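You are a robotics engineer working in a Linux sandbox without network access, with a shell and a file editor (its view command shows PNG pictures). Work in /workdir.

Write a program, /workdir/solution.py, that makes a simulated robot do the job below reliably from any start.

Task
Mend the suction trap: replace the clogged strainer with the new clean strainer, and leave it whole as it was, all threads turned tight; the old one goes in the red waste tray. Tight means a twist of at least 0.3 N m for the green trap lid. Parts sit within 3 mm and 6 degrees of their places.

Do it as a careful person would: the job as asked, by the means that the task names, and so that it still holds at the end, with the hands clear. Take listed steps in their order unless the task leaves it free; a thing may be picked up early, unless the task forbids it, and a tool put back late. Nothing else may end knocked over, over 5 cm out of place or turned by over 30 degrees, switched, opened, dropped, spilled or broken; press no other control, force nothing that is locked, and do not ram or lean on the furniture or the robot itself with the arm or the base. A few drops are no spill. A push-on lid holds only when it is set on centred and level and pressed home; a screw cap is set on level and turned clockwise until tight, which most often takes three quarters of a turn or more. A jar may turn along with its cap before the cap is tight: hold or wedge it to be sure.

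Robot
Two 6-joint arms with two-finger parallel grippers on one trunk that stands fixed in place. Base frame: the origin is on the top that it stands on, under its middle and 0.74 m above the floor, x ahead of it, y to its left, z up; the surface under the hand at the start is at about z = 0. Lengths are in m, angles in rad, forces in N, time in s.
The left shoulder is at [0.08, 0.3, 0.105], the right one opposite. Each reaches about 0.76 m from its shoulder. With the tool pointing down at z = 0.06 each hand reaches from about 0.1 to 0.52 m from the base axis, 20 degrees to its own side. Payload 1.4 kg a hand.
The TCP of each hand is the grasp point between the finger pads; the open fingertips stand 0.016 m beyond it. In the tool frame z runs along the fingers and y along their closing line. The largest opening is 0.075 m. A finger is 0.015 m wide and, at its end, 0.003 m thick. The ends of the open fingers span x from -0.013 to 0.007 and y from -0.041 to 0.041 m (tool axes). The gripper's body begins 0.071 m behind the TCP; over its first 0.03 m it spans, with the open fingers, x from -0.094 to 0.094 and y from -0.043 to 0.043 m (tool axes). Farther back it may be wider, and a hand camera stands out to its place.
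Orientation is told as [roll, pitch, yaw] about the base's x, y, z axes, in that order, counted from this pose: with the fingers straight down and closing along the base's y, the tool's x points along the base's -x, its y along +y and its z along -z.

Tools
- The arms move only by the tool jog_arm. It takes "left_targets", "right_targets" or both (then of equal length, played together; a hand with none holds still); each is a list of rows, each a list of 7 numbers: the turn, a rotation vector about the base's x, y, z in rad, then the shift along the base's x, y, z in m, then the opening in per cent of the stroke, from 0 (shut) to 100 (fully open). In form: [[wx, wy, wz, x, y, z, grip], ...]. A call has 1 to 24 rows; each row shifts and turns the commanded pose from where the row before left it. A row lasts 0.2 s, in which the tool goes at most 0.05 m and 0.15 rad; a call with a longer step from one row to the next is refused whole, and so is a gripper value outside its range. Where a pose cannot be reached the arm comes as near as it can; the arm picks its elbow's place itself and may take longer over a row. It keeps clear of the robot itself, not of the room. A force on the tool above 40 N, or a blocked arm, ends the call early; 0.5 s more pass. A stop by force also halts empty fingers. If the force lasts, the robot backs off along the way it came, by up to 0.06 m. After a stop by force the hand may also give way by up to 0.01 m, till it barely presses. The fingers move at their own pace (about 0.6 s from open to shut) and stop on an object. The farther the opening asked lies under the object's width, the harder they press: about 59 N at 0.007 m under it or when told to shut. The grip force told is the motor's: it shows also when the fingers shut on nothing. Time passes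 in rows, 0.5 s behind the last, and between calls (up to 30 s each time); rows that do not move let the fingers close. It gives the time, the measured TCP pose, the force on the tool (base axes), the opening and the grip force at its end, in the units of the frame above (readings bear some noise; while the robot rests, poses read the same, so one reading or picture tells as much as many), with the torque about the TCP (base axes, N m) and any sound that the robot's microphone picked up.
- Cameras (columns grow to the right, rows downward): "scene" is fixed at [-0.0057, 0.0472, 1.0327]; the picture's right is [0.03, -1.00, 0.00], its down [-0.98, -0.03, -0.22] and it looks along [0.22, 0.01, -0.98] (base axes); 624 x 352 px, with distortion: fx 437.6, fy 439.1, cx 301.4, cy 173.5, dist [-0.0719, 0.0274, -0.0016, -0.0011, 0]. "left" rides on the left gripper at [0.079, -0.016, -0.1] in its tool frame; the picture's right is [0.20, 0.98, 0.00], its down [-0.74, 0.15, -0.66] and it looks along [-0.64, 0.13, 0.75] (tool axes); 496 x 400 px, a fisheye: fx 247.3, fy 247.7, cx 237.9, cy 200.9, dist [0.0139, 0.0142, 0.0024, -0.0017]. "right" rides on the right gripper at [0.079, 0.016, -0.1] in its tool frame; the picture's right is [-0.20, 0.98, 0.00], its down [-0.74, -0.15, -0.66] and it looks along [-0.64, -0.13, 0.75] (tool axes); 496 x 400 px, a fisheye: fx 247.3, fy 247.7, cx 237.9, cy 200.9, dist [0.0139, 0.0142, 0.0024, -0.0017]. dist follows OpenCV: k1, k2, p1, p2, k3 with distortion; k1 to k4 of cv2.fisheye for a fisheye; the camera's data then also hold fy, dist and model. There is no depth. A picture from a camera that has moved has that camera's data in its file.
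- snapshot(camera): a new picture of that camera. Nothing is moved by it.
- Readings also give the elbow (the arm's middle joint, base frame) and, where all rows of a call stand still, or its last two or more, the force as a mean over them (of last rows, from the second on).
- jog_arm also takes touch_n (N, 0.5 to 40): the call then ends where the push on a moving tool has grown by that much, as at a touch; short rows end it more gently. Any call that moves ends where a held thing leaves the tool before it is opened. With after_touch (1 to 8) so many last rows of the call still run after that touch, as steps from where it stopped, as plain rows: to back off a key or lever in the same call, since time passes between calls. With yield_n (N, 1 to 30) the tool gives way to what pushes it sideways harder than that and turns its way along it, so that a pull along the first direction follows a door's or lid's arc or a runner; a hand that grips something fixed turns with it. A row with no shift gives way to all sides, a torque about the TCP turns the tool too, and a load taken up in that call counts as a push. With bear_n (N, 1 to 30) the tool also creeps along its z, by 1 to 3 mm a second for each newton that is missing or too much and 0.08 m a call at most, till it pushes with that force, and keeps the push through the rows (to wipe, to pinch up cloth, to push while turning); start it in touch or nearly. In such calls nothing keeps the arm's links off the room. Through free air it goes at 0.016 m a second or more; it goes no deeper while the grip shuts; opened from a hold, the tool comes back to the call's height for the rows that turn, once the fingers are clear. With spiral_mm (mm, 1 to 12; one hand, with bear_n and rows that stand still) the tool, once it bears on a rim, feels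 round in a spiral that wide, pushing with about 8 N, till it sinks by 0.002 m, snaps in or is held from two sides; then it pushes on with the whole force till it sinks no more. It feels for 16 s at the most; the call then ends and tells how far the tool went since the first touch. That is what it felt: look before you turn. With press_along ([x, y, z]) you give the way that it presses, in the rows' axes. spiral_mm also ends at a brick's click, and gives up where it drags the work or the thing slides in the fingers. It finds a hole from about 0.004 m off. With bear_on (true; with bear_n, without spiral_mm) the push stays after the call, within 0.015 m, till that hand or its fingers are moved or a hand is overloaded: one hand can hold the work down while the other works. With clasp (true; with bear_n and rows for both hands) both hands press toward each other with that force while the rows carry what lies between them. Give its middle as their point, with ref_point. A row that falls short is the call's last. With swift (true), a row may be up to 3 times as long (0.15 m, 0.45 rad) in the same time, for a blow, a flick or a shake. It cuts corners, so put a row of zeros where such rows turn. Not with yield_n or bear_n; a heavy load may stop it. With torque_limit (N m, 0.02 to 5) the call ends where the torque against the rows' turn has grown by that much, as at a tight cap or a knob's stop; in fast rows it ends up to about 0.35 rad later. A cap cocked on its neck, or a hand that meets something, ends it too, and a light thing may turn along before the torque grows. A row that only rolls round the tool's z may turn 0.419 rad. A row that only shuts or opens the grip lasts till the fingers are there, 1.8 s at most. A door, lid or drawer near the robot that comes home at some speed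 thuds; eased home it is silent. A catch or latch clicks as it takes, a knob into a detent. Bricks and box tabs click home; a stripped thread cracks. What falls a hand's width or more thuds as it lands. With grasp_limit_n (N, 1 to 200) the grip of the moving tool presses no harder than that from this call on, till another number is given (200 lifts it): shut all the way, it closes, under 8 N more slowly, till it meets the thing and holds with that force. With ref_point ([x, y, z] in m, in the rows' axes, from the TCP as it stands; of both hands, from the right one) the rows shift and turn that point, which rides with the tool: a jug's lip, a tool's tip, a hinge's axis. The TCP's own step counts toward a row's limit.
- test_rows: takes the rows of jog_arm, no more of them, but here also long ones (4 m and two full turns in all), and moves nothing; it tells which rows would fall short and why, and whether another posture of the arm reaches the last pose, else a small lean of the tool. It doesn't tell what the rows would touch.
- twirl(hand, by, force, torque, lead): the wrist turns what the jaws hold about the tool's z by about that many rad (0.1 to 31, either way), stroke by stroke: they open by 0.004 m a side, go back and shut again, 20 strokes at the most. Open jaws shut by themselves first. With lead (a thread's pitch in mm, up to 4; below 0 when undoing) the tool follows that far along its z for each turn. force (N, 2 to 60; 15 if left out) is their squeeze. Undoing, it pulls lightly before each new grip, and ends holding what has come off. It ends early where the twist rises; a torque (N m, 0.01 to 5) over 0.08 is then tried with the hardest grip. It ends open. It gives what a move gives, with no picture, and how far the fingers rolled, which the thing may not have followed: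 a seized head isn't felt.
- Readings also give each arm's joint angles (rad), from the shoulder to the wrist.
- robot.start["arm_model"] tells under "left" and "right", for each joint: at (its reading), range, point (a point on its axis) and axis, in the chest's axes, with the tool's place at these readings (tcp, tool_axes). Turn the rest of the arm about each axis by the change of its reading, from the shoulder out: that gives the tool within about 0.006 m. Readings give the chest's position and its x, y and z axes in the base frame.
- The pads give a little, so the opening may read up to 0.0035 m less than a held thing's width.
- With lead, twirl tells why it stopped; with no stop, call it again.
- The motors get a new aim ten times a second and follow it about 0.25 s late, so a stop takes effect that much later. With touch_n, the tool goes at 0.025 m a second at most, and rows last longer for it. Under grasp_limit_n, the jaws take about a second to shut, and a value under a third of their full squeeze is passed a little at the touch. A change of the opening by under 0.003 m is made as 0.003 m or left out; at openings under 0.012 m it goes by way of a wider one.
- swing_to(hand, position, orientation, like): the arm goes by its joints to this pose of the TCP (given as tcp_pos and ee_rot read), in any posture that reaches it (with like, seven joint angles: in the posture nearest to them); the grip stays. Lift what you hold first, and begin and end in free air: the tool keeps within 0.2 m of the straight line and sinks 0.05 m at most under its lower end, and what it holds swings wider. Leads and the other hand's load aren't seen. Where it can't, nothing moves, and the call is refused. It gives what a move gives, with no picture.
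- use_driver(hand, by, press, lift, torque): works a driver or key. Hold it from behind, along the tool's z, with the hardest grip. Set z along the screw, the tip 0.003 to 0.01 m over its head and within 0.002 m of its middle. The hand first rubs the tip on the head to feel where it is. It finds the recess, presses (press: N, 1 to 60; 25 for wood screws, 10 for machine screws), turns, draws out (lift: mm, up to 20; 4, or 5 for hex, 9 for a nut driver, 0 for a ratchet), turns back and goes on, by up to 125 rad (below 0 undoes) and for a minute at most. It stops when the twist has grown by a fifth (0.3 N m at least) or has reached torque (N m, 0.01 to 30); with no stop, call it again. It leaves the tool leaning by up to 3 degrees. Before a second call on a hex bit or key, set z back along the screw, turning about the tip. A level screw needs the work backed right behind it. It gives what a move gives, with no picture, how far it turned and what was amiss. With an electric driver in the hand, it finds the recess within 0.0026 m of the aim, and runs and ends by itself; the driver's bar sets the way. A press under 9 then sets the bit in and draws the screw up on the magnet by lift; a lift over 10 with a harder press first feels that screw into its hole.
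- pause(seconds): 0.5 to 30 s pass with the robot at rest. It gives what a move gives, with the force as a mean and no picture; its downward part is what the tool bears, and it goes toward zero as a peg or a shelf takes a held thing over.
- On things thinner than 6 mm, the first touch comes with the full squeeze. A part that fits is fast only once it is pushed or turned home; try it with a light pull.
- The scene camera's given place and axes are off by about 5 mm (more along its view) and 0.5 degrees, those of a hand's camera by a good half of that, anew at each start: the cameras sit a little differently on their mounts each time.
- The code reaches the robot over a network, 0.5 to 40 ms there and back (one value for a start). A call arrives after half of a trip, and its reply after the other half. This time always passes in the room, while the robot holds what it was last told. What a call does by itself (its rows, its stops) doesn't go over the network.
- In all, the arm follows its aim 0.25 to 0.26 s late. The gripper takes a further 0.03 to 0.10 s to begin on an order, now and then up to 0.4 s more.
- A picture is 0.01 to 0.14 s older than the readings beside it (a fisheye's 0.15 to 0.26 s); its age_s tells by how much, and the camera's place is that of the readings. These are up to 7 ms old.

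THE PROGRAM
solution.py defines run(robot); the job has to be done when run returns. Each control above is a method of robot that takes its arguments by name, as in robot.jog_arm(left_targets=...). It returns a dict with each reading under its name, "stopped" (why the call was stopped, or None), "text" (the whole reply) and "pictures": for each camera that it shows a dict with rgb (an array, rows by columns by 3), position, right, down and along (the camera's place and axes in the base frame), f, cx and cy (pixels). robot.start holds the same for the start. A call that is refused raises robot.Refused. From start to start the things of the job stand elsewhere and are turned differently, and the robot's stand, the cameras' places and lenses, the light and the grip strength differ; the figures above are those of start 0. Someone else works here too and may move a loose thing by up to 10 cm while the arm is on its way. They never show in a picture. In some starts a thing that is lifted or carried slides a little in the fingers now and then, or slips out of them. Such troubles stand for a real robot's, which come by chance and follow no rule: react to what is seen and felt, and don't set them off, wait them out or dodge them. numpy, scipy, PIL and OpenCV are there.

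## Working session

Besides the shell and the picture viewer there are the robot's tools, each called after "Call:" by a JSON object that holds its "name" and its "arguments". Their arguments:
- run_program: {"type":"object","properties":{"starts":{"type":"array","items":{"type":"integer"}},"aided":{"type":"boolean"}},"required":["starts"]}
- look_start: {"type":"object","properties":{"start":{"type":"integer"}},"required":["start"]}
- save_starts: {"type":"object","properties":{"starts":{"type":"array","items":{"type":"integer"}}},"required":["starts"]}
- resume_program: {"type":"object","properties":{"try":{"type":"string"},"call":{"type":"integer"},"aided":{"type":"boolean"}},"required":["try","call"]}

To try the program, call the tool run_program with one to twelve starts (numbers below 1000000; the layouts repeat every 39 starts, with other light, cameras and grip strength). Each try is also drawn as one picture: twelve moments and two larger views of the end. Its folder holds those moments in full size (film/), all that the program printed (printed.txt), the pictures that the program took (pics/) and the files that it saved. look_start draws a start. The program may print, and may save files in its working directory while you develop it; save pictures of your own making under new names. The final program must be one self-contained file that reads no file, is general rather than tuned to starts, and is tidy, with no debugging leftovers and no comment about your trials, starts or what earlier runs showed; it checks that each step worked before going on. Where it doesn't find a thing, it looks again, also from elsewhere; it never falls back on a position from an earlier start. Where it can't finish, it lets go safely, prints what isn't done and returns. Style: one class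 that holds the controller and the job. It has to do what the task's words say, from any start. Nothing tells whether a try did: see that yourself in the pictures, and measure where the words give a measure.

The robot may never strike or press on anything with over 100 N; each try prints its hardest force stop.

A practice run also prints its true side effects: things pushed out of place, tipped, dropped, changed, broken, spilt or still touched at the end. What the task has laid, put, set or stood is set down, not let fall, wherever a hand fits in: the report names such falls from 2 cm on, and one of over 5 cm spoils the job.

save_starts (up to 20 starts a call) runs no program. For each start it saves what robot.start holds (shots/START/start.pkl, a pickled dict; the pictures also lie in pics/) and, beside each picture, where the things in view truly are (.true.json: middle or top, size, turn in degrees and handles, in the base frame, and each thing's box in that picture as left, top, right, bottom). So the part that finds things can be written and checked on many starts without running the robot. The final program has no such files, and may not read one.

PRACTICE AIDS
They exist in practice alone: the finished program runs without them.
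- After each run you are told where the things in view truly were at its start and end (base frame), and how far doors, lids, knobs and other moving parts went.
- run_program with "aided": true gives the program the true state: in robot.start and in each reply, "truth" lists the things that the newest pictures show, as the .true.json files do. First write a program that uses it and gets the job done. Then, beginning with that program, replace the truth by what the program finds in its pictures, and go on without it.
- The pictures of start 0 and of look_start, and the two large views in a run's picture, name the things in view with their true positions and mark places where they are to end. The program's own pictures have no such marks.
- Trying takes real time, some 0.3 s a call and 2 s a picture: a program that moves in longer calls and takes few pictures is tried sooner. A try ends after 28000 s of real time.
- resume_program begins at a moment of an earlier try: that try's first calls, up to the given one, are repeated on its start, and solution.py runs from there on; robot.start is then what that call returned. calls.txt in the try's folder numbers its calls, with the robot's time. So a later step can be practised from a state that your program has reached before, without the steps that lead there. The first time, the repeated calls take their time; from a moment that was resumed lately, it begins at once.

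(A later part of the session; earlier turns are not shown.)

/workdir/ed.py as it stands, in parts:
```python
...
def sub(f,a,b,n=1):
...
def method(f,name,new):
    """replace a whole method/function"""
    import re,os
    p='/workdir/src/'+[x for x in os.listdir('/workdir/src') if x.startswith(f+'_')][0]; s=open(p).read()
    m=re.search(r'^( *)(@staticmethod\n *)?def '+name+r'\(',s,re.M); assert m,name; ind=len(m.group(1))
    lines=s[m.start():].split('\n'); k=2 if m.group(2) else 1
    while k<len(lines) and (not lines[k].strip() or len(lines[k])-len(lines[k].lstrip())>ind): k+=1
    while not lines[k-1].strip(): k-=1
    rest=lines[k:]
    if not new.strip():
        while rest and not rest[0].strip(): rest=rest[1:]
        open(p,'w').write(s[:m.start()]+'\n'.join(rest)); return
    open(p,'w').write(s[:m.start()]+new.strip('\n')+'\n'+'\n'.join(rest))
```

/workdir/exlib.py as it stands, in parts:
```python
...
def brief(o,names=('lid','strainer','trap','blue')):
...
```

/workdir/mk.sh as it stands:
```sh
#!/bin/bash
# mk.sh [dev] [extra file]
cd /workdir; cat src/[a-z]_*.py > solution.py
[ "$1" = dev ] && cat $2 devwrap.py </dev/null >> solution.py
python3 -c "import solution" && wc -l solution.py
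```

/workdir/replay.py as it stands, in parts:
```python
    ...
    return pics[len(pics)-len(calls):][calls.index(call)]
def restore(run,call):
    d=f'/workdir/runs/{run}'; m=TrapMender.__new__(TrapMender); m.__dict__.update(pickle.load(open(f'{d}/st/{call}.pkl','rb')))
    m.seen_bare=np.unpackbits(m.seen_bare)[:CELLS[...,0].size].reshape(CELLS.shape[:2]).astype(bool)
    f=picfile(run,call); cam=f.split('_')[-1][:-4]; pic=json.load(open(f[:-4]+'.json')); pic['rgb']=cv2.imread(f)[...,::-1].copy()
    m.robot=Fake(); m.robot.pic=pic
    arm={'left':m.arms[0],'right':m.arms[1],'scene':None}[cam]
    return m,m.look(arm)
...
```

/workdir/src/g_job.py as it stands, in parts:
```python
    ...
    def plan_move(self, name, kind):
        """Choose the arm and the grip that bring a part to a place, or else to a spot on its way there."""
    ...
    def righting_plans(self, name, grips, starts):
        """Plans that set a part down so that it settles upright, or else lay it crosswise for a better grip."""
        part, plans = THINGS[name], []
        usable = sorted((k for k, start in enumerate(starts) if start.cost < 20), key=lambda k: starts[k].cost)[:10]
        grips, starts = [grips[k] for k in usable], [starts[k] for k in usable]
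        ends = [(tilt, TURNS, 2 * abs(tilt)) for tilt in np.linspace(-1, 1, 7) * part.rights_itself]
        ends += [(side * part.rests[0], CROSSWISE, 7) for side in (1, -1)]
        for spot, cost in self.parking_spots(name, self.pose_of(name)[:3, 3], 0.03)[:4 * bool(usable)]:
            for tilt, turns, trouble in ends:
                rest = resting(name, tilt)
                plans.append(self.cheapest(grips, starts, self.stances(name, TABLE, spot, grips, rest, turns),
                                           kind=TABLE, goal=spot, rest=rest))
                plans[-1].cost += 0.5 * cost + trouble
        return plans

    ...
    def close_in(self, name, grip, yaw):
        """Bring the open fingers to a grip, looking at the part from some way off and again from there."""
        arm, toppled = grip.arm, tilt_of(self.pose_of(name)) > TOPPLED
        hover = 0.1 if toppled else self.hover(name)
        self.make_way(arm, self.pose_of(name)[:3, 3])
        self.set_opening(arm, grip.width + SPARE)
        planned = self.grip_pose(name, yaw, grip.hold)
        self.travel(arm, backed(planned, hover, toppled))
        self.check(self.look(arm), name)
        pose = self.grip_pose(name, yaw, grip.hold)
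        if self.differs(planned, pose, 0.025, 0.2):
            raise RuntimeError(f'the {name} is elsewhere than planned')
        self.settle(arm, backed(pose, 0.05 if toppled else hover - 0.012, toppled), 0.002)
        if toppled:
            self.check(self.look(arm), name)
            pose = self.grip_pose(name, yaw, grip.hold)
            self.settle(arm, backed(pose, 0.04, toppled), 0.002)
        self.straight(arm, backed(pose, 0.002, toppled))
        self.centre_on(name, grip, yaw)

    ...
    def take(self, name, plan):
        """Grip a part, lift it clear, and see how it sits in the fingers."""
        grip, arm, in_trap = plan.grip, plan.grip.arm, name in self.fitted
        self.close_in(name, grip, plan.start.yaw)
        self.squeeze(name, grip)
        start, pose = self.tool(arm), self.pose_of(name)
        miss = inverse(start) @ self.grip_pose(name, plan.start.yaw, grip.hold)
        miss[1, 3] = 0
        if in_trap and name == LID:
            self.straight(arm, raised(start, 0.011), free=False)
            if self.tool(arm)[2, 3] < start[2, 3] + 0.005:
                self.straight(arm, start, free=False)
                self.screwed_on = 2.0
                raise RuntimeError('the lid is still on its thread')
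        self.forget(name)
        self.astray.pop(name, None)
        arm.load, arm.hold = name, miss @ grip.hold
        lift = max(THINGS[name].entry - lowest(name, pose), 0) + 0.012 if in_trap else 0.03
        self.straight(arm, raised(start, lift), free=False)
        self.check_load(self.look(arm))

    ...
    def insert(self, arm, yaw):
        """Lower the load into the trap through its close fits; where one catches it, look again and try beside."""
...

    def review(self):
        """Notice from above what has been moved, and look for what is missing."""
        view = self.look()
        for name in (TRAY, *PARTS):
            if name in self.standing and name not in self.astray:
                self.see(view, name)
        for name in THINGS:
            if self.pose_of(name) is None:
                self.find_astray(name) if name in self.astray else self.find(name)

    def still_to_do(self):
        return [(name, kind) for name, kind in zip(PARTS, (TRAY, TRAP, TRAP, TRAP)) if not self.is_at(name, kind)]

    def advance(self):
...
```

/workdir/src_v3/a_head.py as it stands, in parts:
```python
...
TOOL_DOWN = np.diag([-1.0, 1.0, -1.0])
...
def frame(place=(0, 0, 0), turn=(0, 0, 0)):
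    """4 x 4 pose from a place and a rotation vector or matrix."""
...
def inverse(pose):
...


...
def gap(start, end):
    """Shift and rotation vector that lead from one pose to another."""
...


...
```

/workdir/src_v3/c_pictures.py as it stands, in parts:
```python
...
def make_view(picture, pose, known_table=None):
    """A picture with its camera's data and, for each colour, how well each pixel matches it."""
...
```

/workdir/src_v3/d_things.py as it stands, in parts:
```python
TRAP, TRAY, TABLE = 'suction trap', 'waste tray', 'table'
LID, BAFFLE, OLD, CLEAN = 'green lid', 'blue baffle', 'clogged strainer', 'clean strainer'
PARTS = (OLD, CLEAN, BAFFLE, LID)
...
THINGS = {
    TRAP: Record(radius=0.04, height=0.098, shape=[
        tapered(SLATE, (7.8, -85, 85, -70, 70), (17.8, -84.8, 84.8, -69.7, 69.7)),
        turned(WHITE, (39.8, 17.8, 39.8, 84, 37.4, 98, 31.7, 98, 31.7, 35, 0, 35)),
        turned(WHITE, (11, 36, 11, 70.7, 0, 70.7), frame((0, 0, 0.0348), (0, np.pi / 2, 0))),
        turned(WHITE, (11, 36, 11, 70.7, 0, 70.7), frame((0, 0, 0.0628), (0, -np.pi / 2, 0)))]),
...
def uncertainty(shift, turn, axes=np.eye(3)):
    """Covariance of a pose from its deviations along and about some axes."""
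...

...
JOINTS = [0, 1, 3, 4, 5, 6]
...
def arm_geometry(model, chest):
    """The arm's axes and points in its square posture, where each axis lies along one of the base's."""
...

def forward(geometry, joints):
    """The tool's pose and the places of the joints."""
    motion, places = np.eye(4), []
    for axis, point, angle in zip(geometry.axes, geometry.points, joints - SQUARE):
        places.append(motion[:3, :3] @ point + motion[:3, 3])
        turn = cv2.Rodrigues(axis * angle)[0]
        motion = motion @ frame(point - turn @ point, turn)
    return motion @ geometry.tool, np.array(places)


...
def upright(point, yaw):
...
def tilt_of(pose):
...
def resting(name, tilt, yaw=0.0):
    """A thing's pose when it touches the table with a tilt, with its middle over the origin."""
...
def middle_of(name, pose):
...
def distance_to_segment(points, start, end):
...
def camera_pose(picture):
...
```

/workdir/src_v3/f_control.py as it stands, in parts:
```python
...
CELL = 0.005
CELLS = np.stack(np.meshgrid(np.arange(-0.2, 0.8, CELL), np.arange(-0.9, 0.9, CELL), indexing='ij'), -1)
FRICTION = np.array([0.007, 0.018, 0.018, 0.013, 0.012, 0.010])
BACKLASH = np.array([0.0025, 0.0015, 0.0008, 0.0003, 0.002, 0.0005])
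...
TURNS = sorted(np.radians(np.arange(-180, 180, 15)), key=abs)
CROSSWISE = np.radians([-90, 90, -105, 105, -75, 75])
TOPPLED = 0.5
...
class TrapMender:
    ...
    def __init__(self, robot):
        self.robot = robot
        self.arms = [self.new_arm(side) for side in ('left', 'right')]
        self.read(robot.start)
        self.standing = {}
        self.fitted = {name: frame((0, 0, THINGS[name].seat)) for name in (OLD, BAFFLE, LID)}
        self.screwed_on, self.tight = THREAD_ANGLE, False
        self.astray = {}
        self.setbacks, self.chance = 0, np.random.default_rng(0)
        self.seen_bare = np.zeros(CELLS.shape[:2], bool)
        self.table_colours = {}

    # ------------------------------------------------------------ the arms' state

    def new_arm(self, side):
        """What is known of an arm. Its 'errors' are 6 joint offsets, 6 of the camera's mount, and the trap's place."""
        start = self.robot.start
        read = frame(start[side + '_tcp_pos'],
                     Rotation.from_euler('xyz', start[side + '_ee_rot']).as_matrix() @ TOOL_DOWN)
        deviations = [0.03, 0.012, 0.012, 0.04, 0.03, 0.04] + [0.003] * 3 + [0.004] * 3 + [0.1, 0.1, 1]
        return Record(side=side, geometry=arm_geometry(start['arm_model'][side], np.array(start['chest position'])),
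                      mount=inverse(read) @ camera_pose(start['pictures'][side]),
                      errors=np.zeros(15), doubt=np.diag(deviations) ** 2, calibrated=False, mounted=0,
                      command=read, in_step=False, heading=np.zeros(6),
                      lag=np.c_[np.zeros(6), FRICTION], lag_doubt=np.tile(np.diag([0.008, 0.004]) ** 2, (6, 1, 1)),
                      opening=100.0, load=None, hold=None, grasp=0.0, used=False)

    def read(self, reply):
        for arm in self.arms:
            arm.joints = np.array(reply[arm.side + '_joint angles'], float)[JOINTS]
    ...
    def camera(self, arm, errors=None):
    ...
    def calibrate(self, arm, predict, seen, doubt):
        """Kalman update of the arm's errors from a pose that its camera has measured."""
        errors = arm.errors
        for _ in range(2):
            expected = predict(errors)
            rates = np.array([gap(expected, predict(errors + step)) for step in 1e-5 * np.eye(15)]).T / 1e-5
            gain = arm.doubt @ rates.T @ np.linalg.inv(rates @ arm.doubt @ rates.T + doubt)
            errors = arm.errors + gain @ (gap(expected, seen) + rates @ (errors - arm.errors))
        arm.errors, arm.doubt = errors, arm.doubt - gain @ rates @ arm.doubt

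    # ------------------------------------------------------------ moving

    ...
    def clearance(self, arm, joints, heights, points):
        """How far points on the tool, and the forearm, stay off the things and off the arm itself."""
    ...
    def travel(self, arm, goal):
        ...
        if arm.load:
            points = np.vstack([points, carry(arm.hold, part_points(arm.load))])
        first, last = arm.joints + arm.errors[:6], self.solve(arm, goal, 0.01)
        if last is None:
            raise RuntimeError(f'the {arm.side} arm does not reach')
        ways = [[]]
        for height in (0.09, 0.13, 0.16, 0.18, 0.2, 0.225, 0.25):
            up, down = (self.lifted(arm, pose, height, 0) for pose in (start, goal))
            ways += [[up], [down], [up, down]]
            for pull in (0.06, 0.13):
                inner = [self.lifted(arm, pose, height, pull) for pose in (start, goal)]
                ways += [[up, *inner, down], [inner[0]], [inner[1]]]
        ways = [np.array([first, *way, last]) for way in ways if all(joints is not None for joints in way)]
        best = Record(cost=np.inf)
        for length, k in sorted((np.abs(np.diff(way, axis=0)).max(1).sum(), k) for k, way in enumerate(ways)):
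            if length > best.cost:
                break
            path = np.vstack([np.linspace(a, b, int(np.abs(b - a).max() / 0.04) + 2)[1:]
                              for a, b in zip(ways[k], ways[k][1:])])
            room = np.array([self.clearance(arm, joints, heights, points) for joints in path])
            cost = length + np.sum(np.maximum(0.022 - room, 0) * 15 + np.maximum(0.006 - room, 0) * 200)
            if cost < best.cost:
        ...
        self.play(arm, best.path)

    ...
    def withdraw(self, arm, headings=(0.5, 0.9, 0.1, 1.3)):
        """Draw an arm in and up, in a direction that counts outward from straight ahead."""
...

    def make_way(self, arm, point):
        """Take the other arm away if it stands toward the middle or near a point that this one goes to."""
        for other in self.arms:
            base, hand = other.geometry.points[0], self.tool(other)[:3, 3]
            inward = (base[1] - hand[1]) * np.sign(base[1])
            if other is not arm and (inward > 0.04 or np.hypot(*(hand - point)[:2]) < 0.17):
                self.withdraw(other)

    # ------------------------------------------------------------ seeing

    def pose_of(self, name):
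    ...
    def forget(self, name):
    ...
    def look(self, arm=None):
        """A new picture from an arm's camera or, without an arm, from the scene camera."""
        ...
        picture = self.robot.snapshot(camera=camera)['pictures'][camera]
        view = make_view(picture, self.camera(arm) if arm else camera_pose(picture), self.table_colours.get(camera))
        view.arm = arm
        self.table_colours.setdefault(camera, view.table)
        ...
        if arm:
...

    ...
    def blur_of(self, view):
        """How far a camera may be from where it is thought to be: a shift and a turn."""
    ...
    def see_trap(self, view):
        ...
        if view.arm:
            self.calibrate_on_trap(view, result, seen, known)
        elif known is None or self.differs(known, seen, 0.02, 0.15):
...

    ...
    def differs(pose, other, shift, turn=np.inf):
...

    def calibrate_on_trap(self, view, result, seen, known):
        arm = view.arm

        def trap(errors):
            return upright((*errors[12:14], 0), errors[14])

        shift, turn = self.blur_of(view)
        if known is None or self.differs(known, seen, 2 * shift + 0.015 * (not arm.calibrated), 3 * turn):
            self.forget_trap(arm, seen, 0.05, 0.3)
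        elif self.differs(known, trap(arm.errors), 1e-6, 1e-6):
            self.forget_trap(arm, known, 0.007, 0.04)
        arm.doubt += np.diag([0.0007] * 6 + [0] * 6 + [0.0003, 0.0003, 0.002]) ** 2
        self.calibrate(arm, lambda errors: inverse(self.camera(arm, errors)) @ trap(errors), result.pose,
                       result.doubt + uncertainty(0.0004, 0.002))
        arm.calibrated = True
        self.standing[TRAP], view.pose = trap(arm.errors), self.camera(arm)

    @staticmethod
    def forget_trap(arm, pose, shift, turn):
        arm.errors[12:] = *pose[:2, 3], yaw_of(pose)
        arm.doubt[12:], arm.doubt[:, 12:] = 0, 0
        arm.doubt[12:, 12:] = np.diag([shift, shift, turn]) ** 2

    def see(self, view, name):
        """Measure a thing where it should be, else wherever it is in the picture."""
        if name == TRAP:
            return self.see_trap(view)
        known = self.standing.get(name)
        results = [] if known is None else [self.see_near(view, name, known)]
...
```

```bash
cd /workdir && for s in 26 32; do echo "== $s"; grep "see_trap\|PIC" runs/025_start$s/log.txt | awk '/PIC/{c=$4} /see_trap/{print $1,c,$4,$5,$(NF-7),$(NF-6),$(NF-5),$(NF-4),$NF}' | awk 'NR<=7 || NR%6==0' | cut -c1-100; tail -2 runs/025_start$s/log.txt | cut -c1-130; done; grep "room \[[^]]*-[0-9][0-9]" runs/02[45]*/log.txt | cut -c1-150
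```

```text
== 26
1 scene True 0.87/0.79/1.00 err [11.8 -1.8 0.0] 58.0/-121.0
9 left True 0.80/0.80/1.00 err [-14.6 -1.7 0.0] -123.0/-121.0
11 left True 0.79/0.86/1.00 err [-13.7 -2.9 0.0] -122.9/-121.0
13 left True 0.97/0.86/1.00 err [-14.2 -2.0 -0.0] -122.7/-121.0
17 left True 0.96/0.84/0.91 err [-14.9 -3.2 0.0] -121.4/-121.0
20 left True 0.96/0.85/0.94 err [-14.9 -3.1 0.0] -121.5/-121.0
26 left True 0.80/0.92/0.96 err [-14.9 -3.2 0.0] -121.7/-121.0
103 left True 0.97/0.78/0.57 err [-14.7 -3.2 0.0] -121.7/-121.0
202 left True 0.99/0.77/0.65 err [-13.3 -2.5 0.0] -121.6/-121.0
279 left True 0.99/0.76/0.82 err [-11.7 -3.6 0.0] -121.8/-121.0
336 left True 0.98/0.74/0.61 err [-12.2 -3.5 -0.0] -121.9/-121.0
 463  715.0 left errors [2.5 -6.8 17.4 57.5 -1.8 28.0 -0.4 -0.5 -2.2 -4.3 -1.2 2.2 374.8 49.9 -2126.0] lag [11.3 0.7 -0.6 3.7 1.1 
 463  715.0 right errors [0.0 0.0 0.0 0.0 0.0 0.0 -1.1 1.5 1.7 -1.3 -0.2 -0.0 0.0 0.0 0.0] lag [0.0 0.0 0.0 0.0 0.0 0.0 7.0 18.0 1
== 32
1 scene True 0.89/0.74/1.00 err [7.8 -1.7 0.0] -61.5/-61.0
9 left True 0.86/0.86/0.97 err [28.2 6.9 0.0] -62.8/-61.0
11 left True 0.93/0.88/1.00 err [28.7 6.3 0.0] -63.2/-61.0
13 left True 0.97/0.84/1.00 err [28.8 6.1 0.0] -63.5/-61.0
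17 left True 0.94/0.89/0.89 err [29.5 5.2 0.0] -63.5/-61.0
20 left True 0.93/0.88/0.91 err [29.5 5.2 0.0] -63.7/-61.0
23 left True 0.86/0.93/0.98 err [28.7 3.5 0.0] -62.9/-61.0
85 left True 0.91/0.81/0.47 err [29.4 2.2 0.0] -62.4/-61.0
181 left True 0.89/0.72/0.56 err [30.6 0.8 0.0] -62.3/-61.0
225 left True 0.92/0.84/0.67 err [30.1 0.4 0.0] -61.8/-61.0
284 left True 0.96/0.74/0.57 err [30.0 0.5 0.0] -61.9/-61.0
 398  628.9 left errors [4.2 2.7 -12.6 -97.2 29.8 13.2 -1.5 1.8 -1.1 -2.8 3.0 0.1 208.8 45.1 -1079.1] lag [4.2 15.2 0.4 -11.9 -4.0
 398  628.9 right errors [-3.4 26.2 -17.1 33.1 6.8 -15.4 0.7 -0.5 -1.0 -0.6 0.0 -0.5 176.5 51.4 -1060.4] lag [-2.2 -0.0 2.5 0.8 -0
runs/024_start0/log.txt: 176  303.3   travel left to [190 49 179] miss [0.6 0.5 0.9 -0.6 -2.4 -5.1] room [-24.7 -24.7 14.0]
runs/024_start13/log.txt: 162  271.9   travel left to [280 380 180] miss [0.0 2.0 1.9 12.0 -6.2 9.7] room [-34.2 -34.2 14.0]
runs/024_start4/log.txt: 168  274.9   travel left to [324 423 178] miss [-3.0 0.9 0.1 3.5 5.6 9.4] room [-16.1 -16.1 14.0]
runs/025_start12/log.txt: 155  269.8   travel left to [35 154 117] miss [0.7 2.7 1.2 24.9 -5.4 -1.7] room [28.1 -753.2 21.2]
runs/025_start12/log.txt: 171  295.5   travel left to [256 38 181] miss [0.3 -1.3 -3.6 10.6 3.5 -11.1] room [34.2 -62.9 14.0]
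runs/025_start23/log.txt: 152  263.7   travel left to [276 299 180] miss [0.7 3.3 0.5 10.4 -5.2 15.4] room [-15.9 -15.9 14.0]
runs/025_start26/log.txt: 164  274.7   travel left to [243 -184 123] miss [2.9 -3.2 -0.1 -0.9 -1.9 1.3] room [21.9 -798.8 -798.8]
runs/025_start26/log.txt: 174  289.4   travel left to [148 22 117] miss [-0.2 -3.2 3.2 -14.9 -7.1 -7.6] room [-761.3 -761.3 21.1]
runs/025_start27/log.txt: 163  278.7   travel left to [341 33 181] miss [3.7 -0.4 1.4 -5.2 -9.6 7.6] room [-28.2 -28.2 14.0]
runs/025_start38/log.txt: 143  245.2   travel left to [198 -198 122] miss [0.5 -1.3 -0.1 -1.3 -5.2 -10.4] room [15.6 -946.0 -946.0]
runs/025_start38/log.txt: 154  262.6   travel left to [183 193 117] miss [-0.1 -1.1 4.0 -22.0 1.8 4.2] room [-786.6 -786.6 21.1]
runs/025_start38/log.txt: 168  281.8   travel left to [258 1 179] miss [-2.7 -2.1 -1.0 5.0 1.1 -2.9] room [-11.7 -11.7 14.0]
```

```bash
cd /workdir && cat > t33.py <<'EOF'
from replay import *
import re
for d in sorted(glob.glob('runs/02[45]_start*')):
    calls=sorted(int(os.path.basename(x)[:-4]) for x in glob.glob(d+'/st/*.pkl'))
    s0=pickle.load(open(f'{d}/st/{calls[0]}.pkl','rb')); s1=pickle.load(open(f'{d}/st/{calls[-1]}.pkl','rb'))
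    L=[l for l in open(d+'/log.txt') if 'see_trap True' in l and ' err ' in l]
    err=re.search(r'err \[(.*?)\]',L[-1]).group(1); e0=re.search(r'err \[(.*?)\]',L[0]).group(1); yaw=L[-1].split()[-1]
    a0,a1=s0['arms'][0],s1['arms'][0]
    sh=forward(a0.geometry,a0.joints+a1.errors[:6])[0][:3,3]-forward(a0.geometry,a0.joints)[0][:3,3]
    print(d[5:],'shift',(1000*sh).round(1),'err',err,'| scene',e0,yaw,(1000*a1.errors[:6]).round(0))
EOF
python3 t33.py; sed -n 1,30p calib.py | cut -c1-200; sed -n 1,20p data.py | cut -c1-220
```

```text
024_start0 shift [-7.8  4.5 -1.5] err -5.1 0.9 0.0 | scene 1.1 -7.4 0.0 -57.9/-58.0 [-11.   4.   7.  27.   7.  10.]
024_start1 shift [3.  8.5 1.5] err 7.0 3.2 0.0 | scene 10.3 -9.3 0.0 -113.9/-115.0 [-14.   1. -13. -19. -27. -42.]
024_start10 shift [ 0.3 -5.4  0.9] err -1.8 -1.8 0.0 | scene -1.3 -3.5 0.0 -83.0/-83.0 [ 7.  4. -8. 22.  2. 35.]
024_start13 shift [ 4.  4. -1.] err 8.1 -0.7 0.0 | scene 7.9 4.5 0.0 -79.6/-80.0 [-12.  12. -19. -13. -30.  50.]
024_start3 shift [1.5 3.7 0. ] err 4.5 -0.5 0.0 | scene -0.7 -2.0 0.0 -61.7/-62.0 [ -2. -11.  13. -28.  -3. -13.]
024_start4 shift [10.4 16.5  1.4] err 19.0 0.0 0.0 | scene 10.8 -9.3 0.0 -132.4/-133.0 [ -6.   7. -21. -58. -24. -15.]
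025_start12 shift [-10.8   1.5  -0.6] err -8.7 -0.8 -0.0 | scene -3.9 -6.8 0.0 -91.4/-92.0 [-3.  4.  6. 40.  4.  9.]
025_start23 shift [ 4.2  4.2 -1.8] err 4.5 3.3 0.0 | scene 6.9 6.5 0.0 -84.9/-86.0 [-15.  13. -13.  -4. -18. -50.]
025_start24 shift [-6.5  1.8 -0.3] err -4.9 1.2 0.0 | scene -1.4 2.0 -0.0 -88.1/-88.0 [ 6.  5. -0. 28. 30. 28.]
025_start26 shift [-17.3  -2.1   1.7] err -15.2 -2.1 0.0 | scene 11.8 -1.8 0.0 -121.8/-121.0 [ 2. -7. 17. 56. -2. 26.]
025_start27 shift [-7.3 10.2 -0.1] err -1.8 8.9 0.0 | scene 24.4 24.7 0.0 -86.9/-88.0 [  3.  -5.  13.  19.  63. -11.]
025_start32 shift [26.9  2.7 -0.8] err 28.8 2.1 0.0 | scene 7.8 -1.7 0.0 -61.8/-61.0 [  4.   2. -13. -99.  29.  11.]
025_start38 shift [17.9 -4.1 -0.6] err 12.9 -4.2 0.0 | scene 0.3 0.8 0.0 -61.7/-60.0 [ 23.  -2.  -6. -68.   8. -61.]
025_start7 shift [12.8  0.8  0.1] err 13.1 -0.5 -0.0 | scene -11.3 5.8 0.0 -150.3/-150.0 [  2.  -1.  -8. -46.  13.   9.]
from dev import *
from scipy.spatial import cKDTree
def calibrate(data,make,P,sig,iters=4,quiet=False):
    """data: records with view,pose,doubt,others"""
    P=dict(P); keys=[k for k in sig]; P0=dict(P)
    for it in range(iters):
        H=np.diag([1/sig[k]**2 for k in keys]); g=np.array([(P0[k]-P[k])/sig[k]**2 for k in keys]); sh=make(**P); ms=[]
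        for d in data:
            f=fit(d.view,sh,d.pose,d.doubt,d.others,reaches=(30,20,14,8,4,3) if it==0 else (6,4,3)); d.fit=f
            if f.share<.35: continue
            d.pose=f.pose; e=f.edges; pts=carry(f.pose,e.own); A=pixel_rates(d.view,pts,e.normals,f.pose[:3,3])
            eye=inverse(f.pose)[:3,3]; pitch=max(.001,3*np.linalg.norm(f.pose[:3,3])/d.view.focal[0]); B=[]
            def near(sh):
                c,t=contours(sh,eye,.0007); i=cKDTree(c).query(e.own)[1]; dd=c[i]-e.own; return dd-t[i]*np.sum(dd*t[i],1)[:,None]
            b=near(sh)
            for k in keys:
                dd=(near(make(**{**P,k:P[k]+.1}))-b)/.1
                dd[np.linalg.norm(dd,axis=1)>.002]=0
                B.append(np.sum(A[:,:3]*(dd@f.pose[:3,:3].T),1))
            B=np.array(B).T; W=e.weights[:,None]; K=np.linalg.inv(A.T@(W*A)+np.linalg.inv(d.doubt)); C=B.T@(W*A)
            H+=B.T@(W*B)-C@K@C.T; g+=B.T@(e.weights*e.miss)-C@K@A.T@(e.weights*e.miss); ms.append((f.share,np.median(abs(e.miss[~e.crease]))))
        x=np.linalg.solve(H,g)
        for k,v in zip(keys,x): P[k]+=v
        print(it,len(ms),np.mean(ms,0),{k:round(float(P[k]),2) for k in keys})
    return P
def loose(t=.02,r=.1): return np.diag([t*t]*3+[r*r]*3)
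def truepose(t,h):
    return frame(np.array(t['centre'])-[0,0,h/2],[0,0,np.radians(t['yaw'])])
MOUNT={}
def mount_of(sn,st):
from replay import *
import re
import calib; calib.fit=_fit if '_fit' in dir() else calib.fit
def gather(run,name,kinds=('see','see_load','see_fitted')):
    out=[]; L=open(glob.glob(f'/workdir/runs/{run}*')[0]+'/log.txt').read().split('\n'); run=os.path.basename(glob.glob(f'/workdir/runs/{run}*')[0])
    for l in L:
        w=l.split()
        if len(w)<4 or w[2] not in kinds or (w[2]!='see_load' and name not in l) or (w[2]=='see' and 'True' not in l): continue
        c=int(w[0]); m,v=restore(run,c)
        if not v.arm or not v.arm.calibrated or m.pose_of(name) is None or (w[2]=='see_load' and v.arm.load!=name): continue
        near=TRAP in m.standing and m.see_trap(v)
        back=inverse(v.pose); p=m.pose_of(name); e=re.search(r'at \[(\S+) (\S+) (\S+)\]',l); at=np.array(e.groups(),float)/1000
        if w[2]=='see_load':
            r=np.array(re.search(r'rel \[(\S+) (\S+) (\S+)\]',l).groups(),float)/1000 if 'rel' in l else np.zeros(3)
            p=frame(at-r*[0,0,1],p[:3,:3]); d=uncertainty((.003,.003,.001 if near else .003),(.03,.03,.001),back[:3,:3])
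        elif w[2]=='see_fitted':
            if name==LID: continue
            p=m.standing[TRAP]@frame((0,0,THINGS[name].seat)); d=uncertainty((.0008,.0008,.0003),(.004,.004,.001),back[:3,:3])
        else:
            if np.linalg.norm(at-v.pose[:3,3])>.3: continue
```

```bash
cd /workdir && grep -n "geometry" src/f_control.py src/g_job.py | cut -c1-150 | grep -v "points\[0" | head -40
```

```text
src/f_control.py:43:        return Record(side=side, geometry=arm_geometry(start['arm_model'][side], np.array(start['chest position'])),
src/f_control.py:59:        return forward(arm.geometry, arm.joints + errors[:6] - BACKLASH * arm.heading)[0]
src/f_control.py:70:        joints = backward(arm.geometry, pose)
src/f_control.py:74:        low, high = arm.geometry.limits.T + arm.errors[:6]
src/f_control.py:96:                arm.in_step, arm.command = False, forward(arm.geometry, arm.joints)[0]
src/f_control.py:104:        pose = forward(arm.geometry, np.clip(arm.joints + arm.lag[:, 0], *(arm.geometry.limits + [0.01, -0.01]).T))[0]
src/f_control.py:115:        poses = [forward(arm.geometry, joints)[0] for joints in path]
src/f_control.py:125:            aim = np.clip(aim, *(arm.geometry.limits + [0.003, -0.003]).T)
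src/f_control.py:126:            target = forward(arm.geometry, aim)[0]
src/f_control.py:215:                pose, places = forward(other.geometry, other.joints + other.errors[:6])
src/f_control.py:225:        pose, places = forward(arm.geometry, joints)
src/f_control.py:305:                cost += 100 * max(0.03 - stretch(forward(arm.geometry, joints)[1]), 0)
src/f_control.py:318:                self.travel(arm, forward(arm.geometry, joints)[0])
src/f_control.py:373:                places = forward(arm.geometry, arm.joints + arm.errors[:6])[1]
```

```bash
cd /workdir && cat > /tmp/p.py <<'EOF'
import sys; sys.path.insert(0,'/workdir')
from ed import *
sub('d','''def forward(geometry, joints):''','''def shifted(geometry, shift):
    return Record(axes=geometry.axes, points=geometry.points + shift, limits=geometry.limits,
                  tool=frame(shift) @ geometry.tool, wrist=geometry.wrist + shift)


def forward(geometry, joints):''')
method('f','new_arm','''
    def new_arm(self, side):
        """What is known of an arm. Its 'errors' are 6 joint offsets, 6 of the camera's mount, and the trap's place."""
        start = self.robot.start
        read = frame(start[side + '_tcp_pos'],
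                     Rotation.from_euler('xyz', start[side + '_ee_rot']).as_matrix() @ TOOL_DOWN)
        nominal = arm_geometry(start['arm_model'][side], np.array(start['chest position']))
        deviations = [0.015, 0.012, 0.015, 0.05, 0.03, 0.04] + [0.003] * 3 + [0.004] * 3 + [0.1, 0.1, 1]
        return Record(side=side, nominal=nominal, geometry=nominal, home=np.array(start[side + '_joint angles'])[JOINTS],
                      mount=inverse(read) @ camera_pose(start['pictures'][side]),
                      errors=np.zeros(15), doubt=np.diag(deviations) ** 2, calibrated=False, mounted=0,
                      command=read, in_step=False, heading=np.zeros(6),
                      lag=np.c_[np.zeros(6), FRICTION], lag_doubt=np.tile(np.diag([0.008, 0.004]) ** 2, (6, 1, 1)),
                      opening=100.0, load=None, hold=None, grasp=0.0, used=False)
''')
method('f','tool','''
    @staticmethod
    def base_shift(arm, errors):
        """The shift of the whole arm that keeps the fingertips, for all its errors, where they were first read."""
        return gap(forward(arm.nominal, arm.home + errors[:6])[0], forward(arm.nominal, arm.home)[0])[:3] * [1, 1, 0]

    def tool(self, arm, errors=None):
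        """Where the tool truly is."""
        errors = arm.errors if errors is None else errors
        pose = forward(arm.nominal, arm.joints + errors[:6] - BACKLASH * arm.heading)[0]
        return frame(self.base_shift(arm, errors)) @ pose
''')
sub('f','''        arm.errors, arm.doubt = errors, arm.doubt - gain @ rates @ arm.doubt
''','''        arm.errors, arm.doubt = errors, arm.doubt - gain @ rates @ arm.doubt
        arm.geometry = shifted(arm.nominal, self.base_shift(arm, errors))
''')
sub('f','False, forward(arm.geometry, arm.joints)[0]','False, forward(arm.nominal, arm.joints)[0]')
sub('f','''        pose = forward(arm.geometry, np.clip(arm.joints + arm.lag[:, 0], *(arm.geometry.limits + [0.01, -0.01]).T))[0]''',
'''        pose = forward(arm.nominal, np.clip(arm.joints + arm.lag[:, 0], *(arm.nominal.limits + [0.01, -0.01]).T))[0]''')
sub('f','''            aim = np.clip(aim, *(arm.geometry.limits + [0.003, -0.003]).T)
            target = forward(arm.geometry, aim)[0]''','''            aim = np.clip(aim, *(arm.nominal.limits + [0.003, -0.003]).T)
            target = forward(arm.nominal, aim)[0]''')
sub('f','''        self.table_colours = {}
''','''        self.table_colours, self.scene_shift = {}, np.zeros(3)
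''')
sub('f','''        view = make_view(picture, self.camera(arm) if arm else camera_pose(picture), self.table_colours.get(camera))
''','''        pose = self.camera(arm) if arm else frame(self.scene_shift) @ camera_pose(picture)
        view = make_view(picture, pose, self.table_colours.get(camera))
''')
method('f','calibrate_on_trap','''
    def calibrate_on_trap(self, view, result, seen, known):
        """Learn the arm's errors and the trap's place together."""
        arm = view.arm

        def trap(errors):
            return upright((*errors[12:14], 0), errors[14])

        shift, turn = self.blur_of(view)
        if known is None or self.differs(known, seen, 2 * shift + 0.04 * (not arm.calibrated), 3 * turn):
            self.forget_trap(arm, seen, 0.05, 0.3)
        elif self.differs(known, trap(arm.errors), 1e-6, 1e-6):
            self.forget_trap(arm, known, 0.012, 0.04)
        arm.doubt += np.diag([0.0007] * 6 + [0] * 6 + [0.0003, 0.0003, 0.002]) ** 2
        self.calibrate(arm, lambda errors: inverse(self.camera(arm, errors)) @ trap(errors), result.pose,
                       result.doubt + uncertainty(0.0004, 0.002))
        if known is not None and not any(other.calibrated for other in self.arms):
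            self.align_scene(gap(known, trap(arm.errors))[:3])
        arm.calibrated = True
        self.standing[TRAP], view.pose = trap(arm.errors), self.camera(arm)

    def align_scene(self, shift):
        """Shift the scene camera, and what it has shown, into agreement with the arm."""
        if np.linalg.norm(shift) < 0.045:
            self.scene_shift = shift
            self.seen_bare = np.roll(self.seen_bare, np.round(shift[:2] / CELL).astype(int), (0, 1))
            self.standing = {name: frame(shift) @ pose for name, pose in self.standing.items()}
''')
method('f','make_way','''
    def make_way(self, arm, point):
        """Take the other arm away if it stands toward the middle or near a point that this one goes to."""
        for other in self.arms:
            base, hand = other.geometry.points[0, :2], self.tool(other)[:2, 3]
            inward = (base[1] - hand[1]) * np.sign(base[1])
            if other is not arm and (inward > 0.04 or distance_to_segment(point[:2], base, hand) < 0.17):
                self.withdraw(other)
''')
sub('f','''            ways += [[up], [down], [up, down]]
''','''            ways += [[up], [down], [up, down]]
            if up is not None and down is not None:
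                ways += [[up, np.r_[one[0], other[1:]], down] for one, other in ((up, down), (down, up))]
''')
sub('f','''            room = np.array([self.clearance(arm, joints, heights, points) for joints in path])
''','''            room = np.maximum([self.clearance(arm, joints, heights, points) for joints in path], -0.06)
''')
sub('g','''        self.forget(name)
        self.astray.pop(name, None)
''','''        self.forget(name)
        self.astray.pop(name, None)
        self.seen_bare |= np.linalg.norm(CELLS - middle_of(name, pose)[:2], axis=2) < THINGS[name].radius + 0.02
''')
method('g','review','''
    def review(self):
        """Notice from above what has been moved, unless a hand has just seen better, and look for what is missing."""
        if not self.setbacks:
            view = self.look()
            for name in (TRAY, *PARTS):
                if name in self.standing and name not in self.astray:
                    self.see(view, name)
        for name in THINGS:
            if self.pose_of(name) is None:
                search = self.find_astray if name in self.astray else self.find
                search(name)
''')
EOF
python3 /tmp/p.py && ./mk.sh dev
```

```text
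1889 solution.py
```

```bash
cd /workdir && cat > t31.py <<'EOF'
from replay import *
import time,sys
m,v=restore('021_start3',273)
for a in m.arms: a.grasp=0; a.used=True; a.nominal=a.geometry; a.home=a.joints
m.scene_shift=np.zeros(3)
CROSSWISE=CROSSWISE[:0]
for name in (LID,BAFFLE,CLEAN):
  for tilt in THINGS[name].rests:
    for xy in ((.25,.65),(.2,.55),(.22,.36)):
      out=[]; t=time.time()
      for yaw in np.arange(7 if tilt<3 else 1)*np.pi/6:
        m.forget(name); m.standing[name]=frame((*xy,0))@resting(name,tilt,yaw+np.arctan2(xy[1]-.3,xy[0]-.06))
        try: p=m.plan_move(name,TRAP); out.append('%14s'%('%d/%.0f/%.0f/%.1f'%(p.grip.width*1000,np.degrees(np.arctan2(-p.grip.hold[0,2],-p.grip.hold[2,2])),np.degrees(tilt_of(p.rest)),p.cost)))
        except RuntimeError: out.append('%14s'%'--')
      print(name[:5],tilt,'r%.2f'%np.hypot(xy[0]-.06,xy[1]-.3),*out,'%.1fs'%((time.time()-t)/len(out)))
  m.forget(name)
EOF
sed -i 's/^def restore(run,call):/def fix(m):\n    for a in m.arms:\n        if not hasattr(a,"nominal"): a.nominal=a.geometry; a.home=a.joints; m.base_shift=lambda *a:np.zeros(3)\n    m.__dict__.setdefault("scene_shift",np.zeros(3))\ndef restore(run,call):/; s/^    m.robot=Fake(); m.robot.pic=pic/    m.robot=Fake(); m.robot.pic=pic; fix(m)/' replay.py && python3 t31.py
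```

```text
green 2.3 r0.40  6/180/132/8.3  6/155/132/8.5  6/155/132/8.7   44/88/32/5.1   44/88/32/2.2  44/88/32/11.8             -- 1.6s
green 2.3 r0.29  6/155/132/8.6  6/155/132/8.5  6/180/132/8.6   44/88/32/5.5   44/88/32/2.1 6/-132/132/8.7             -- 1.6s
green 2.3 r0.17 6/155/132/19.8  6/155/132/9.2 6/-132/132/9.6   44/88/32/6.7   44/88/32/2.4 6/-132/132/8.8 6/-132/132/8.8 2.4s
green 3.14 r0.40 6/-165/132/8.3 2.1s
green 3.14 r0.29 6/-150/132/8.3 2.2s
green 3.14 r0.17 6/-165/132/8.5 1.9s
blue  2.11 r0.40 60/160/121/8.1 60/160/121/8.1 60/125/121/8.5   60/80/36/4.4  60/-80/36/2.8  60/-80/36/2.8  60/-80/36/2.7 1.7s
blue  2.11 r0.29 60/125/121/7.8 60/160/121/8.0  60/100/54/5.1  60/100/54/2.9   60/80/36/2.7  60/-80/36/2.7  60/-80/36/2.7 1.8s
blue  2.11 r0.17 60/125/121/10.9 60/125/121/10.1  60/100/54/5.7  60/100/54/3.5   60/80/36/3.1 60/-100/54/5.3 60/-125/121/8.0 1.6s
blue  3.14 r0.40 60/-160/121/8.0 1.7s
blue  3.14 r0.29 60/-160/121/7.8 1.7s
blue  3.14 r0.17 60/-160/121/8.0 2.3s
clean 1.57 r0.40  60/100/90/7.9   14/90/26/3.1    14/75/9/3.1    14/75/9/1.6    14/60/0/1.1   14/-45/0/0.9   14/-45/0/0.5 1.8s
clean 1.57 r0.29   14/90/26/1.2   14/90/26/1.6   14/90/26/2.0    14/60/0/1.0    14/60/0/1.1   14/-45/0/1.0  60/-70/26/1.7 1.8s
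clean 1.57 r0.17   14/90/26/1.3   14/90/26/2.2   14/90/26/1.8    14/75/9/2.1    14/60/0/2.1 60/-100/90/9.2 60/-70/26/13.3 1.7s
clean 2.27 r0.40 60/130/90/15.4  60/130/90/9.1 60/-130/90/8.9  60/130/90/8.5   14/90/26/5.5  60/-70/17/5.6  60/-70/17/5.2 1.5s
clean 2.27 r0.29  60/130/90/8.0  60/130/90/8.3 60/-130/90/8.6   14/90/26/6.3   14/90/26/5.9  60/-70/26/5.7 60/-100/90/7.7 1.5s
clean 2.27 r0.17  60/130/90/8.8  60/130/90/9.0  60/130/90/9.0   14/90/26/7.8   14/90/26/7.0 60/-100/90/8.8 60/-130/90/8.2 1.4s
```

```bash
cd /workdir && cat > /tmp/p.py <<'EOF'
import sys; sys.path.insert(0,'/workdir')
from ed import *
sub('f','CROSSWISE = np.radians([-90, 90, -105, 105, -75, 75])','CROSSWISE = np.radians([-120, 120, -112, 112, -128, 128])')
sub('g','''        ends += [(side * part.rests[0], CROSSWISE, 7) for side in (1, -1)]
''','''        ends += [(part.rests[0], CROSSWISE, 9), (-part.rests[0], CROSSWISE + np.pi, 9)]
''')
EOF
python3 /tmp/p.py && ./mk.sh dev
cat > brief.sh <<'EOF'
#!/bin/bash
# brief.sh RUN : per-start digest
for d in /workdir/runs/$1_start*; do echo "== $(basename $d) trap err: $(grep 'see_trap True' $d/log.txt | sed -n '1p;2p;$p' | grep -o 'err \[[^]]*\]' | tr '\n' ' ') arms: $(grep -o 'plan_move [lr]' $d/log.txt | cut -c11 | tr -d '\n')"
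grep "room \[[^]]*-[0-9][0-9]" $d/log.txt | sed 's/miss \[[^]]*\]//' | cut -c1-110; grep "!! take\|!! leave\|!! unscrew\|!! screw_on\|!! find\|!! survey\|TEXT\|REFUSED\|Traceback" $d/log.txt | cut -c1-150
grep "insert\|sink\|leave" $d/log.txt | awk '/leave/{on=0} /insert/{printf " | "; on=1} on&&/sink/{printf "%s:%.0f ", $4, $6}'; echo; done
EOF
chmod +x brief.sh
```

```text
1889 solution.py
```

Call:
{"name": "run_program", "arguments": {"starts": [12,26,27,32], "aided": true}}

```text
start 12: the program ran to its end; ended at 609 s after 369 calls; force stops 0; side effects: none; picture: runs/026_start12/film.png
truly, at the start (base frame, m): suction trap middle [0.263, 0.042, 0.049], turned -92.0 degrees; clean strainer middle [0.046, 0.157, 0.04], turned 4.0 degrees; green trap lid middle [0.263, 0.042, 0.107], turned -92.0 degrees; red waste tray top [0.259, -0.147, 0.004], turned -100.0 degrees; yellow probe middle [0.341, -0.432, 0.019], turned -90.0 degrees; leaflet middle [0.574, -0.33, 0.133], turned -90.0 degrees; green plugger middle [0.309, -0.432, 0.019], turned -90.0 degrees; blue mirror middle [0.277, -0.437, 0.019], turned -90.0 degrees; instrument rest middle [0.26, -0.418, 0.01], turned -90.0 degrees; black spatula middle [0.245, -0.436, 0.019], turned -90.0 degrees; red waste tray middle [0.259, -0.147, 0.014], turned -100.0 degrees; purple burnisher middle [0.213, -0.432, 0.019], turned -90.0 degrees; leaflet middle [0.57, 0.111, 0.133], turned -89.0 degrees; red scaler middle [0.181, -0.432, 0.019], turned -90.0 degrees; large cassette lid middle [0.387, -0.66, 0.125], turned to 112.0 degrees (shut 0.0, open 112.0); large steel cassette middle [0.26, -0.66, 0.018], turned -90.0 degrees
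truly, at the end (base frame, m): suction trap middle [0.263, 0.042, 0.049], turned -92.0 degrees; green trap lid middle [0.263, 0.042, 0.107], turned -55.0 degrees; clogged strainer middle [0.264, -0.148, 0.044], turned -90.0 degrees; red waste tray top [0.259, -0.147, 0.004], turned -100.0 degrees; green plugger middle [0.309, -0.432, 0.019], turned -90.0 degrees; black spatula middle [0.245, -0.436, 0.019], turned -90.0 degrees; blue mirror middle [0.277, -0.437, 0.019], turned -90.0 degrees; yellow probe middle [0.341, -0.432, 0.019], turned -90.0 degrees; instrument rest middle [0.26, -0.418, 0.01], turned -90.0 degrees; purple burnisher middle [0.213, -0.432, 0.019], turned -90.0 degrees; red scaler middle [0.181, -0.432, 0.019], turned -90.0 degrees; red waste tray middle [0.259, -0.147, 0.014], turned -100.0 degrees; leaflet middle [0.574, -0.33, 0.133], turned -90.0 degrees; large cassette lid middle [0.387, -0.66, 0.125], turned to 112.0 degrees (shut 0.0, open 112.0); leaflet middle [0.57, 0.111, 0.133], turned -89.0 degrees; large steel cassette middle [0.26, -0.66, 0.018], turned -90.0 degrees
truly, parts that move: large cassette lid turns from 0 (shut) to 112 (open) degrees: 112 at the start, 112 to 112 on the way, 112 at the end
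The trap is mended.
calls 369 pics 59 clock 608.8 cpu 25

start 26: the program ran to its end; ended at 625 s after 385 calls; force stops 0; side effects: none; picture: runs/026_start26/film.png
truly, at the start (base frame, m): suction trap middle [0.39, 0.052, 0.049], turned -121.0 degrees; clean strainer middle [0.135, 0.019, 0.04], turned -131.0 degrees; green trap lid middle [0.39, 0.052, 0.107], turned -121.0 degrees; red waste tray top [0.265, -0.179, 0.004], turned -97.0 degrees; yellow probe middle [0.391, -0.382, 0.019], turned -90.0 degrees; green plugger middle [0.359, -0.382, 0.019], turned -90.0 degrees; blue mirror middle [0.327, -0.387, 0.019], turned -90.0 degrees; instrument rest middle [0.31, -0.368, 0.01], turned -90.0 degrees; black spatula middle [0.295, -0.386, 0.019], turned -90.0 degrees; purple burnisher middle [0.263, -0.382, 0.019], turned -90.0 degrees; red waste tray middle [0.265, -0.179, 0.014], turned -97.0 degrees; red scaler middle [0.231, -0.382, 0.019], turned -90.0 degrees; leaflet middle [0.624, -0.28, 0.133], turned -90.0 degrees; leaflet middle [0.649, 0.168, 0.133], turned -92.0 degrees; large cassette lid middle [0.437, -0.61, 0.125], turned to 112.0 degrees (shut 0.0, open 112.0); large steel cassette middle [0.31, -0.61, 0.018], turned -90.0 degrees
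truly, at the end (base frame, m): suction trap middle [0.39, 0.052, 0.049], turned -121.0 degrees; green trap lid middle [0.39, 0.052, 0.107], turned -91.0 degrees; clogged strainer middle [0.266, -0.182, 0.044], turned -152.0 degrees; red waste tray top [0.265, -0.179, 0.004], turned -97.0 degrees; purple burnisher middle [0.263, -0.382, 0.019], turned -90.0 degrees; red scaler middle [0.231, -0.382, 0.019], turned -90.0 degrees; black spatula middle [0.295, -0.386, 0.019], turned -90.0 degrees; blue mirror middle [0.327, -0.387, 0.019], turned -90.0 degrees; instrument rest middle [0.31, -0.368, 0.01], turned -90.0 degrees; green plugger middle [0.359, -0.382, 0.019], turned -90.0 degrees; yellow probe middle [0.391, -0.382, 0.019], turned -90.0 degrees; large steel cassette middle [0.31, -0.61, 0.018], turned -90.0 degrees; large cassette lid middle [0.437, -0.61, 0.125], turned to 112.0 degrees (shut 0.0, open 112.0); red waste tray middle [0.265, -0.179, 0.014], turned -97.0 degrees; leaflet middle [0.624, -0.28, 0.133], turned -90.0 degrees
truly, parts that move: large cassette lid turns from 0 (shut) to 112 (open) degrees: 112 at the start, 112 to 112 on the way, 112 at the end
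The trap is mended.
calls 385 pics 58 clock 624.7 cpu 24

start 27: the program ran to its end; ended at 619 s after 387 calls; force stops 0; side effects: none; picture: runs/026_start27/film.png
truly, at the start (base frame, m): suction trap middle [0.342, 0.025, 0.049], turned -88.0 degrees; clean strainer middle [0.441, 0.212, 0.04], turned 100.0 degrees; green trap lid middle [0.342, 0.025, 0.107], turned -88.0 degrees; red waste tray top [0.149, -0.066, 0.004], turned -117.0 degrees; yellow probe middle [0.391, -0.382, 0.019], turned -90.0 degrees; green plugger middle [0.359, -0.382, 0.019], turned -90.0 degrees; blue mirror middle [0.327, -0.387, 0.019], turned -90.0 degrees; instrument rest middle [0.31, -0.368, 0.01], turned -90.0 degrees; black spatula middle [0.295, -0.386, 0.019], turned -90.0 degrees; purple burnisher middle [0.263, -0.382, 0.019], turned -90.0 degrees; red scaler middle [0.231, -0.382, 0.019], turned -90.0 degrees; leaflet middle [0.624, -0.28, 0.133], turned -90.0 degrees; leaflet middle [0.651, 0.165, 0.133], turned -91.0 degrees; large cassette lid middle [0.437, -0.61, 0.125], turned to 112.0 degrees (shut 0.0, open 112.0); large steel cassette middle [0.31, -0.61, 0.018], turned -90.0 degrees; red waste tray middle [0.149, -0.066, 0.014], turned -117.0 degrees
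truly, at the end (base frame, m): suction trap middle [0.342, 0.025, 0.049], turned -88.0 degrees; green trap lid middle [0.342, 0.025, 0.107], turned -49.0 degrees; clogged strainer middle [0.15, -0.067, 0.044], turned -121.0 degrees; red waste tray top [0.149, -0.066, 0.004], turned -117.0 degrees; yellow probe middle [0.391, -0.382, 0.019], turned -90.0 degrees; green plugger middle [0.359, -0.382, 0.019], turned -90.0 degrees; blue mirror middle [0.327, -0.387, 0.019], turned -90.0 degrees; instrument rest middle [0.31, -0.368, 0.01], turned -90.0 degrees; black spatula middle [0.295, -0.386, 0.019], turned -90.0 degrees; purple burnisher middle [0.263, -0.382, 0.019], turned -90.0 degrees; red scaler middle [0.231, -0.382, 0.019], turned -90.0 degrees; leaflet middle [0.624, -0.28, 0.133], turned -90.0 degrees; large cassette lid middle [0.437, -0.61, 0.125], turned to 112.0 degrees (shut 0.0, open 112.0); large steel cassette middle [0.31, -0.61, 0.018], turned -90.0 degrees; red waste tray middle [0.149, -0.066, 0.014], turned -117.0 degrees
truly, parts that move: large cassette lid turns from 0 (shut) to 112 (open) degrees: 112 at the start, 112 to 112 on the way, 112 at the end
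The trap is mended.
calls 387 pics 61 clock 619.2 cpu 25

start 32: the program ran to its end; ended at 656 s after 419 calls; force stops 0; side effects: none; picture: runs/026_start32/film.png
truly, at the start (base frame, m): suction trap middle [0.18, 0.043, 0.049], turned -61.0 degrees; clean strainer middle [0.416, -0.002, 0.04], turned 169.0 degrees; green trap lid middle [0.18, 0.043, 0.107], turned -61.0 degrees; red waste tray top [0.34, -0.169, 0.004], turned -69.0 degrees; yellow probe middle [0.391, -0.382, 0.019], turned -90.0 degrees; green plugger middle [0.359, -0.382, 0.019], turned -90.0 degrees; blue mirror middle [0.327, -0.387, 0.019], turned -90.0 degrees; instrument rest middle [0.31, -0.368, 0.01], turned -90.0 degrees; black spatula middle [0.295, -0.386, 0.019], turned -90.0 degrees; red waste tray middle [0.34, -0.169, 0.014], turned -69.0 degrees; purple burnisher middle [0.263, -0.382, 0.019], turned -90.0 degrees; red scaler middle [0.231, -0.382, 0.019], turned -90.0 degrees; leaflet middle [0.624, -0.28, 0.133], turned -90.0 degrees; leaflet middle [0.6, 0.171, 0.133], turned -90.0 degrees; large cassette lid middle [0.437, -0.61, 0.125], turned to 112.0 degrees (shut 0.0, open 112.0); large steel cassette middle [0.31, -0.61, 0.018], turned -90.0 degrees
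truly, at the end (base frame, m): suction trap middle [0.18, 0.043, 0.049], turned -61.0 degrees; green trap lid middle [0.18, 0.043, 0.107], turned -36.0 degrees; clogged strainer middle [0.341, -0.167, 0.044], turned -108.0 degrees; red waste tray top [0.34, -0.169, 0.004], turned -69.0 degrees; red scaler middle [0.231, -0.382, 0.019], turned -90.0 degrees; purple burnisher middle [0.263, -0.382, 0.019], turned -90.0 degrees; black spatula middle [0.295, -0.386, 0.019], turned -90.0 degrees; blue mirror middle [0.327, -0.387, 0.019], turned -90.0 degrees; instrument rest middle [0.31, -0.368, 0.01], turned -90.0 degrees; green plugger middle [0.359, -0.382, 0.019], turned -90.0 degrees; large steel cassette middle [0.31, -0.61, 0.018], turned -90.0 degrees; yellow probe middle [0.391, -0.382, 0.019], turned -90.0 degrees; large cassette lid middle [0.437, -0.61, 0.125], turned to 112.0 degrees (shut 0.0, open 112.0); red waste tray middle [0.34, -0.169, 0.014], turned -69.0 degrees; leaflet middle [0.6, 0.171, 0.133], turned -90.0 degrees
truly, parts that move: large cassette lid turns from 0 (shut) to 112 (open) degrees: 112 at the start, 112 to 112 on the way, 112 at the end
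Setback: the blue baffle is elsewhere than planned.
The trap is mended.
calls 419 pics 63 clock 655.9 cpu 26
```

```bash
cd /workdir && ./brief.sh 026
```

```text
== 026_start12 trap err: err [-3.9 -6.8 0.0] err [1.3 -1.5 -0.0] err [1.2 -1.9 0.0]  arms: llllllllllll
 | -8:-1 -22:-0 -36:-2 -49:-2 -63:1 -2:3  | -8:1 -8:2 -2:2  | -8:3 -7:1 -2:3 
== 026_start26 trap err: err [11.8 -1.8 0.0] err [2.6 -0.7 0.0] err [2.0 -0.3 -0.0]  arms: llllllllllll
 | -8:-5 -22:-3 -36:-2 -49:-3 -63:1 -2:2  | -8:-1 -8:-1 -2:3  | -8:-4 -7:1 -2:3 
== 026_start27 trap err: err [24.4 24.7 0.0] err [6.2 -0.6 0.0] err [6.4 -1.2 0.0]  arms: llllllllllll
 | -8:7 -8:2 -22:2 -36:1 -49:1 -63:2 -2:4  | -8:-2 -8:1 -2:3  | -8:-0 -7:4 -2:3 
== 026_start32 trap err: err [7.8 -1.7 0.0] err [5.7 1.3 0.0] err [3.5 -1.4 0.0]  arms: llllrrlllllll
 211  337.0   !! take the blue baffle is elsewhere than planned
 | -8:1 -22:-2 -36:1 -49:1 -63:2 -2:4  | -8:2 -8:-0 -2:2  | -8:-1 -7:1 -2:3 
```

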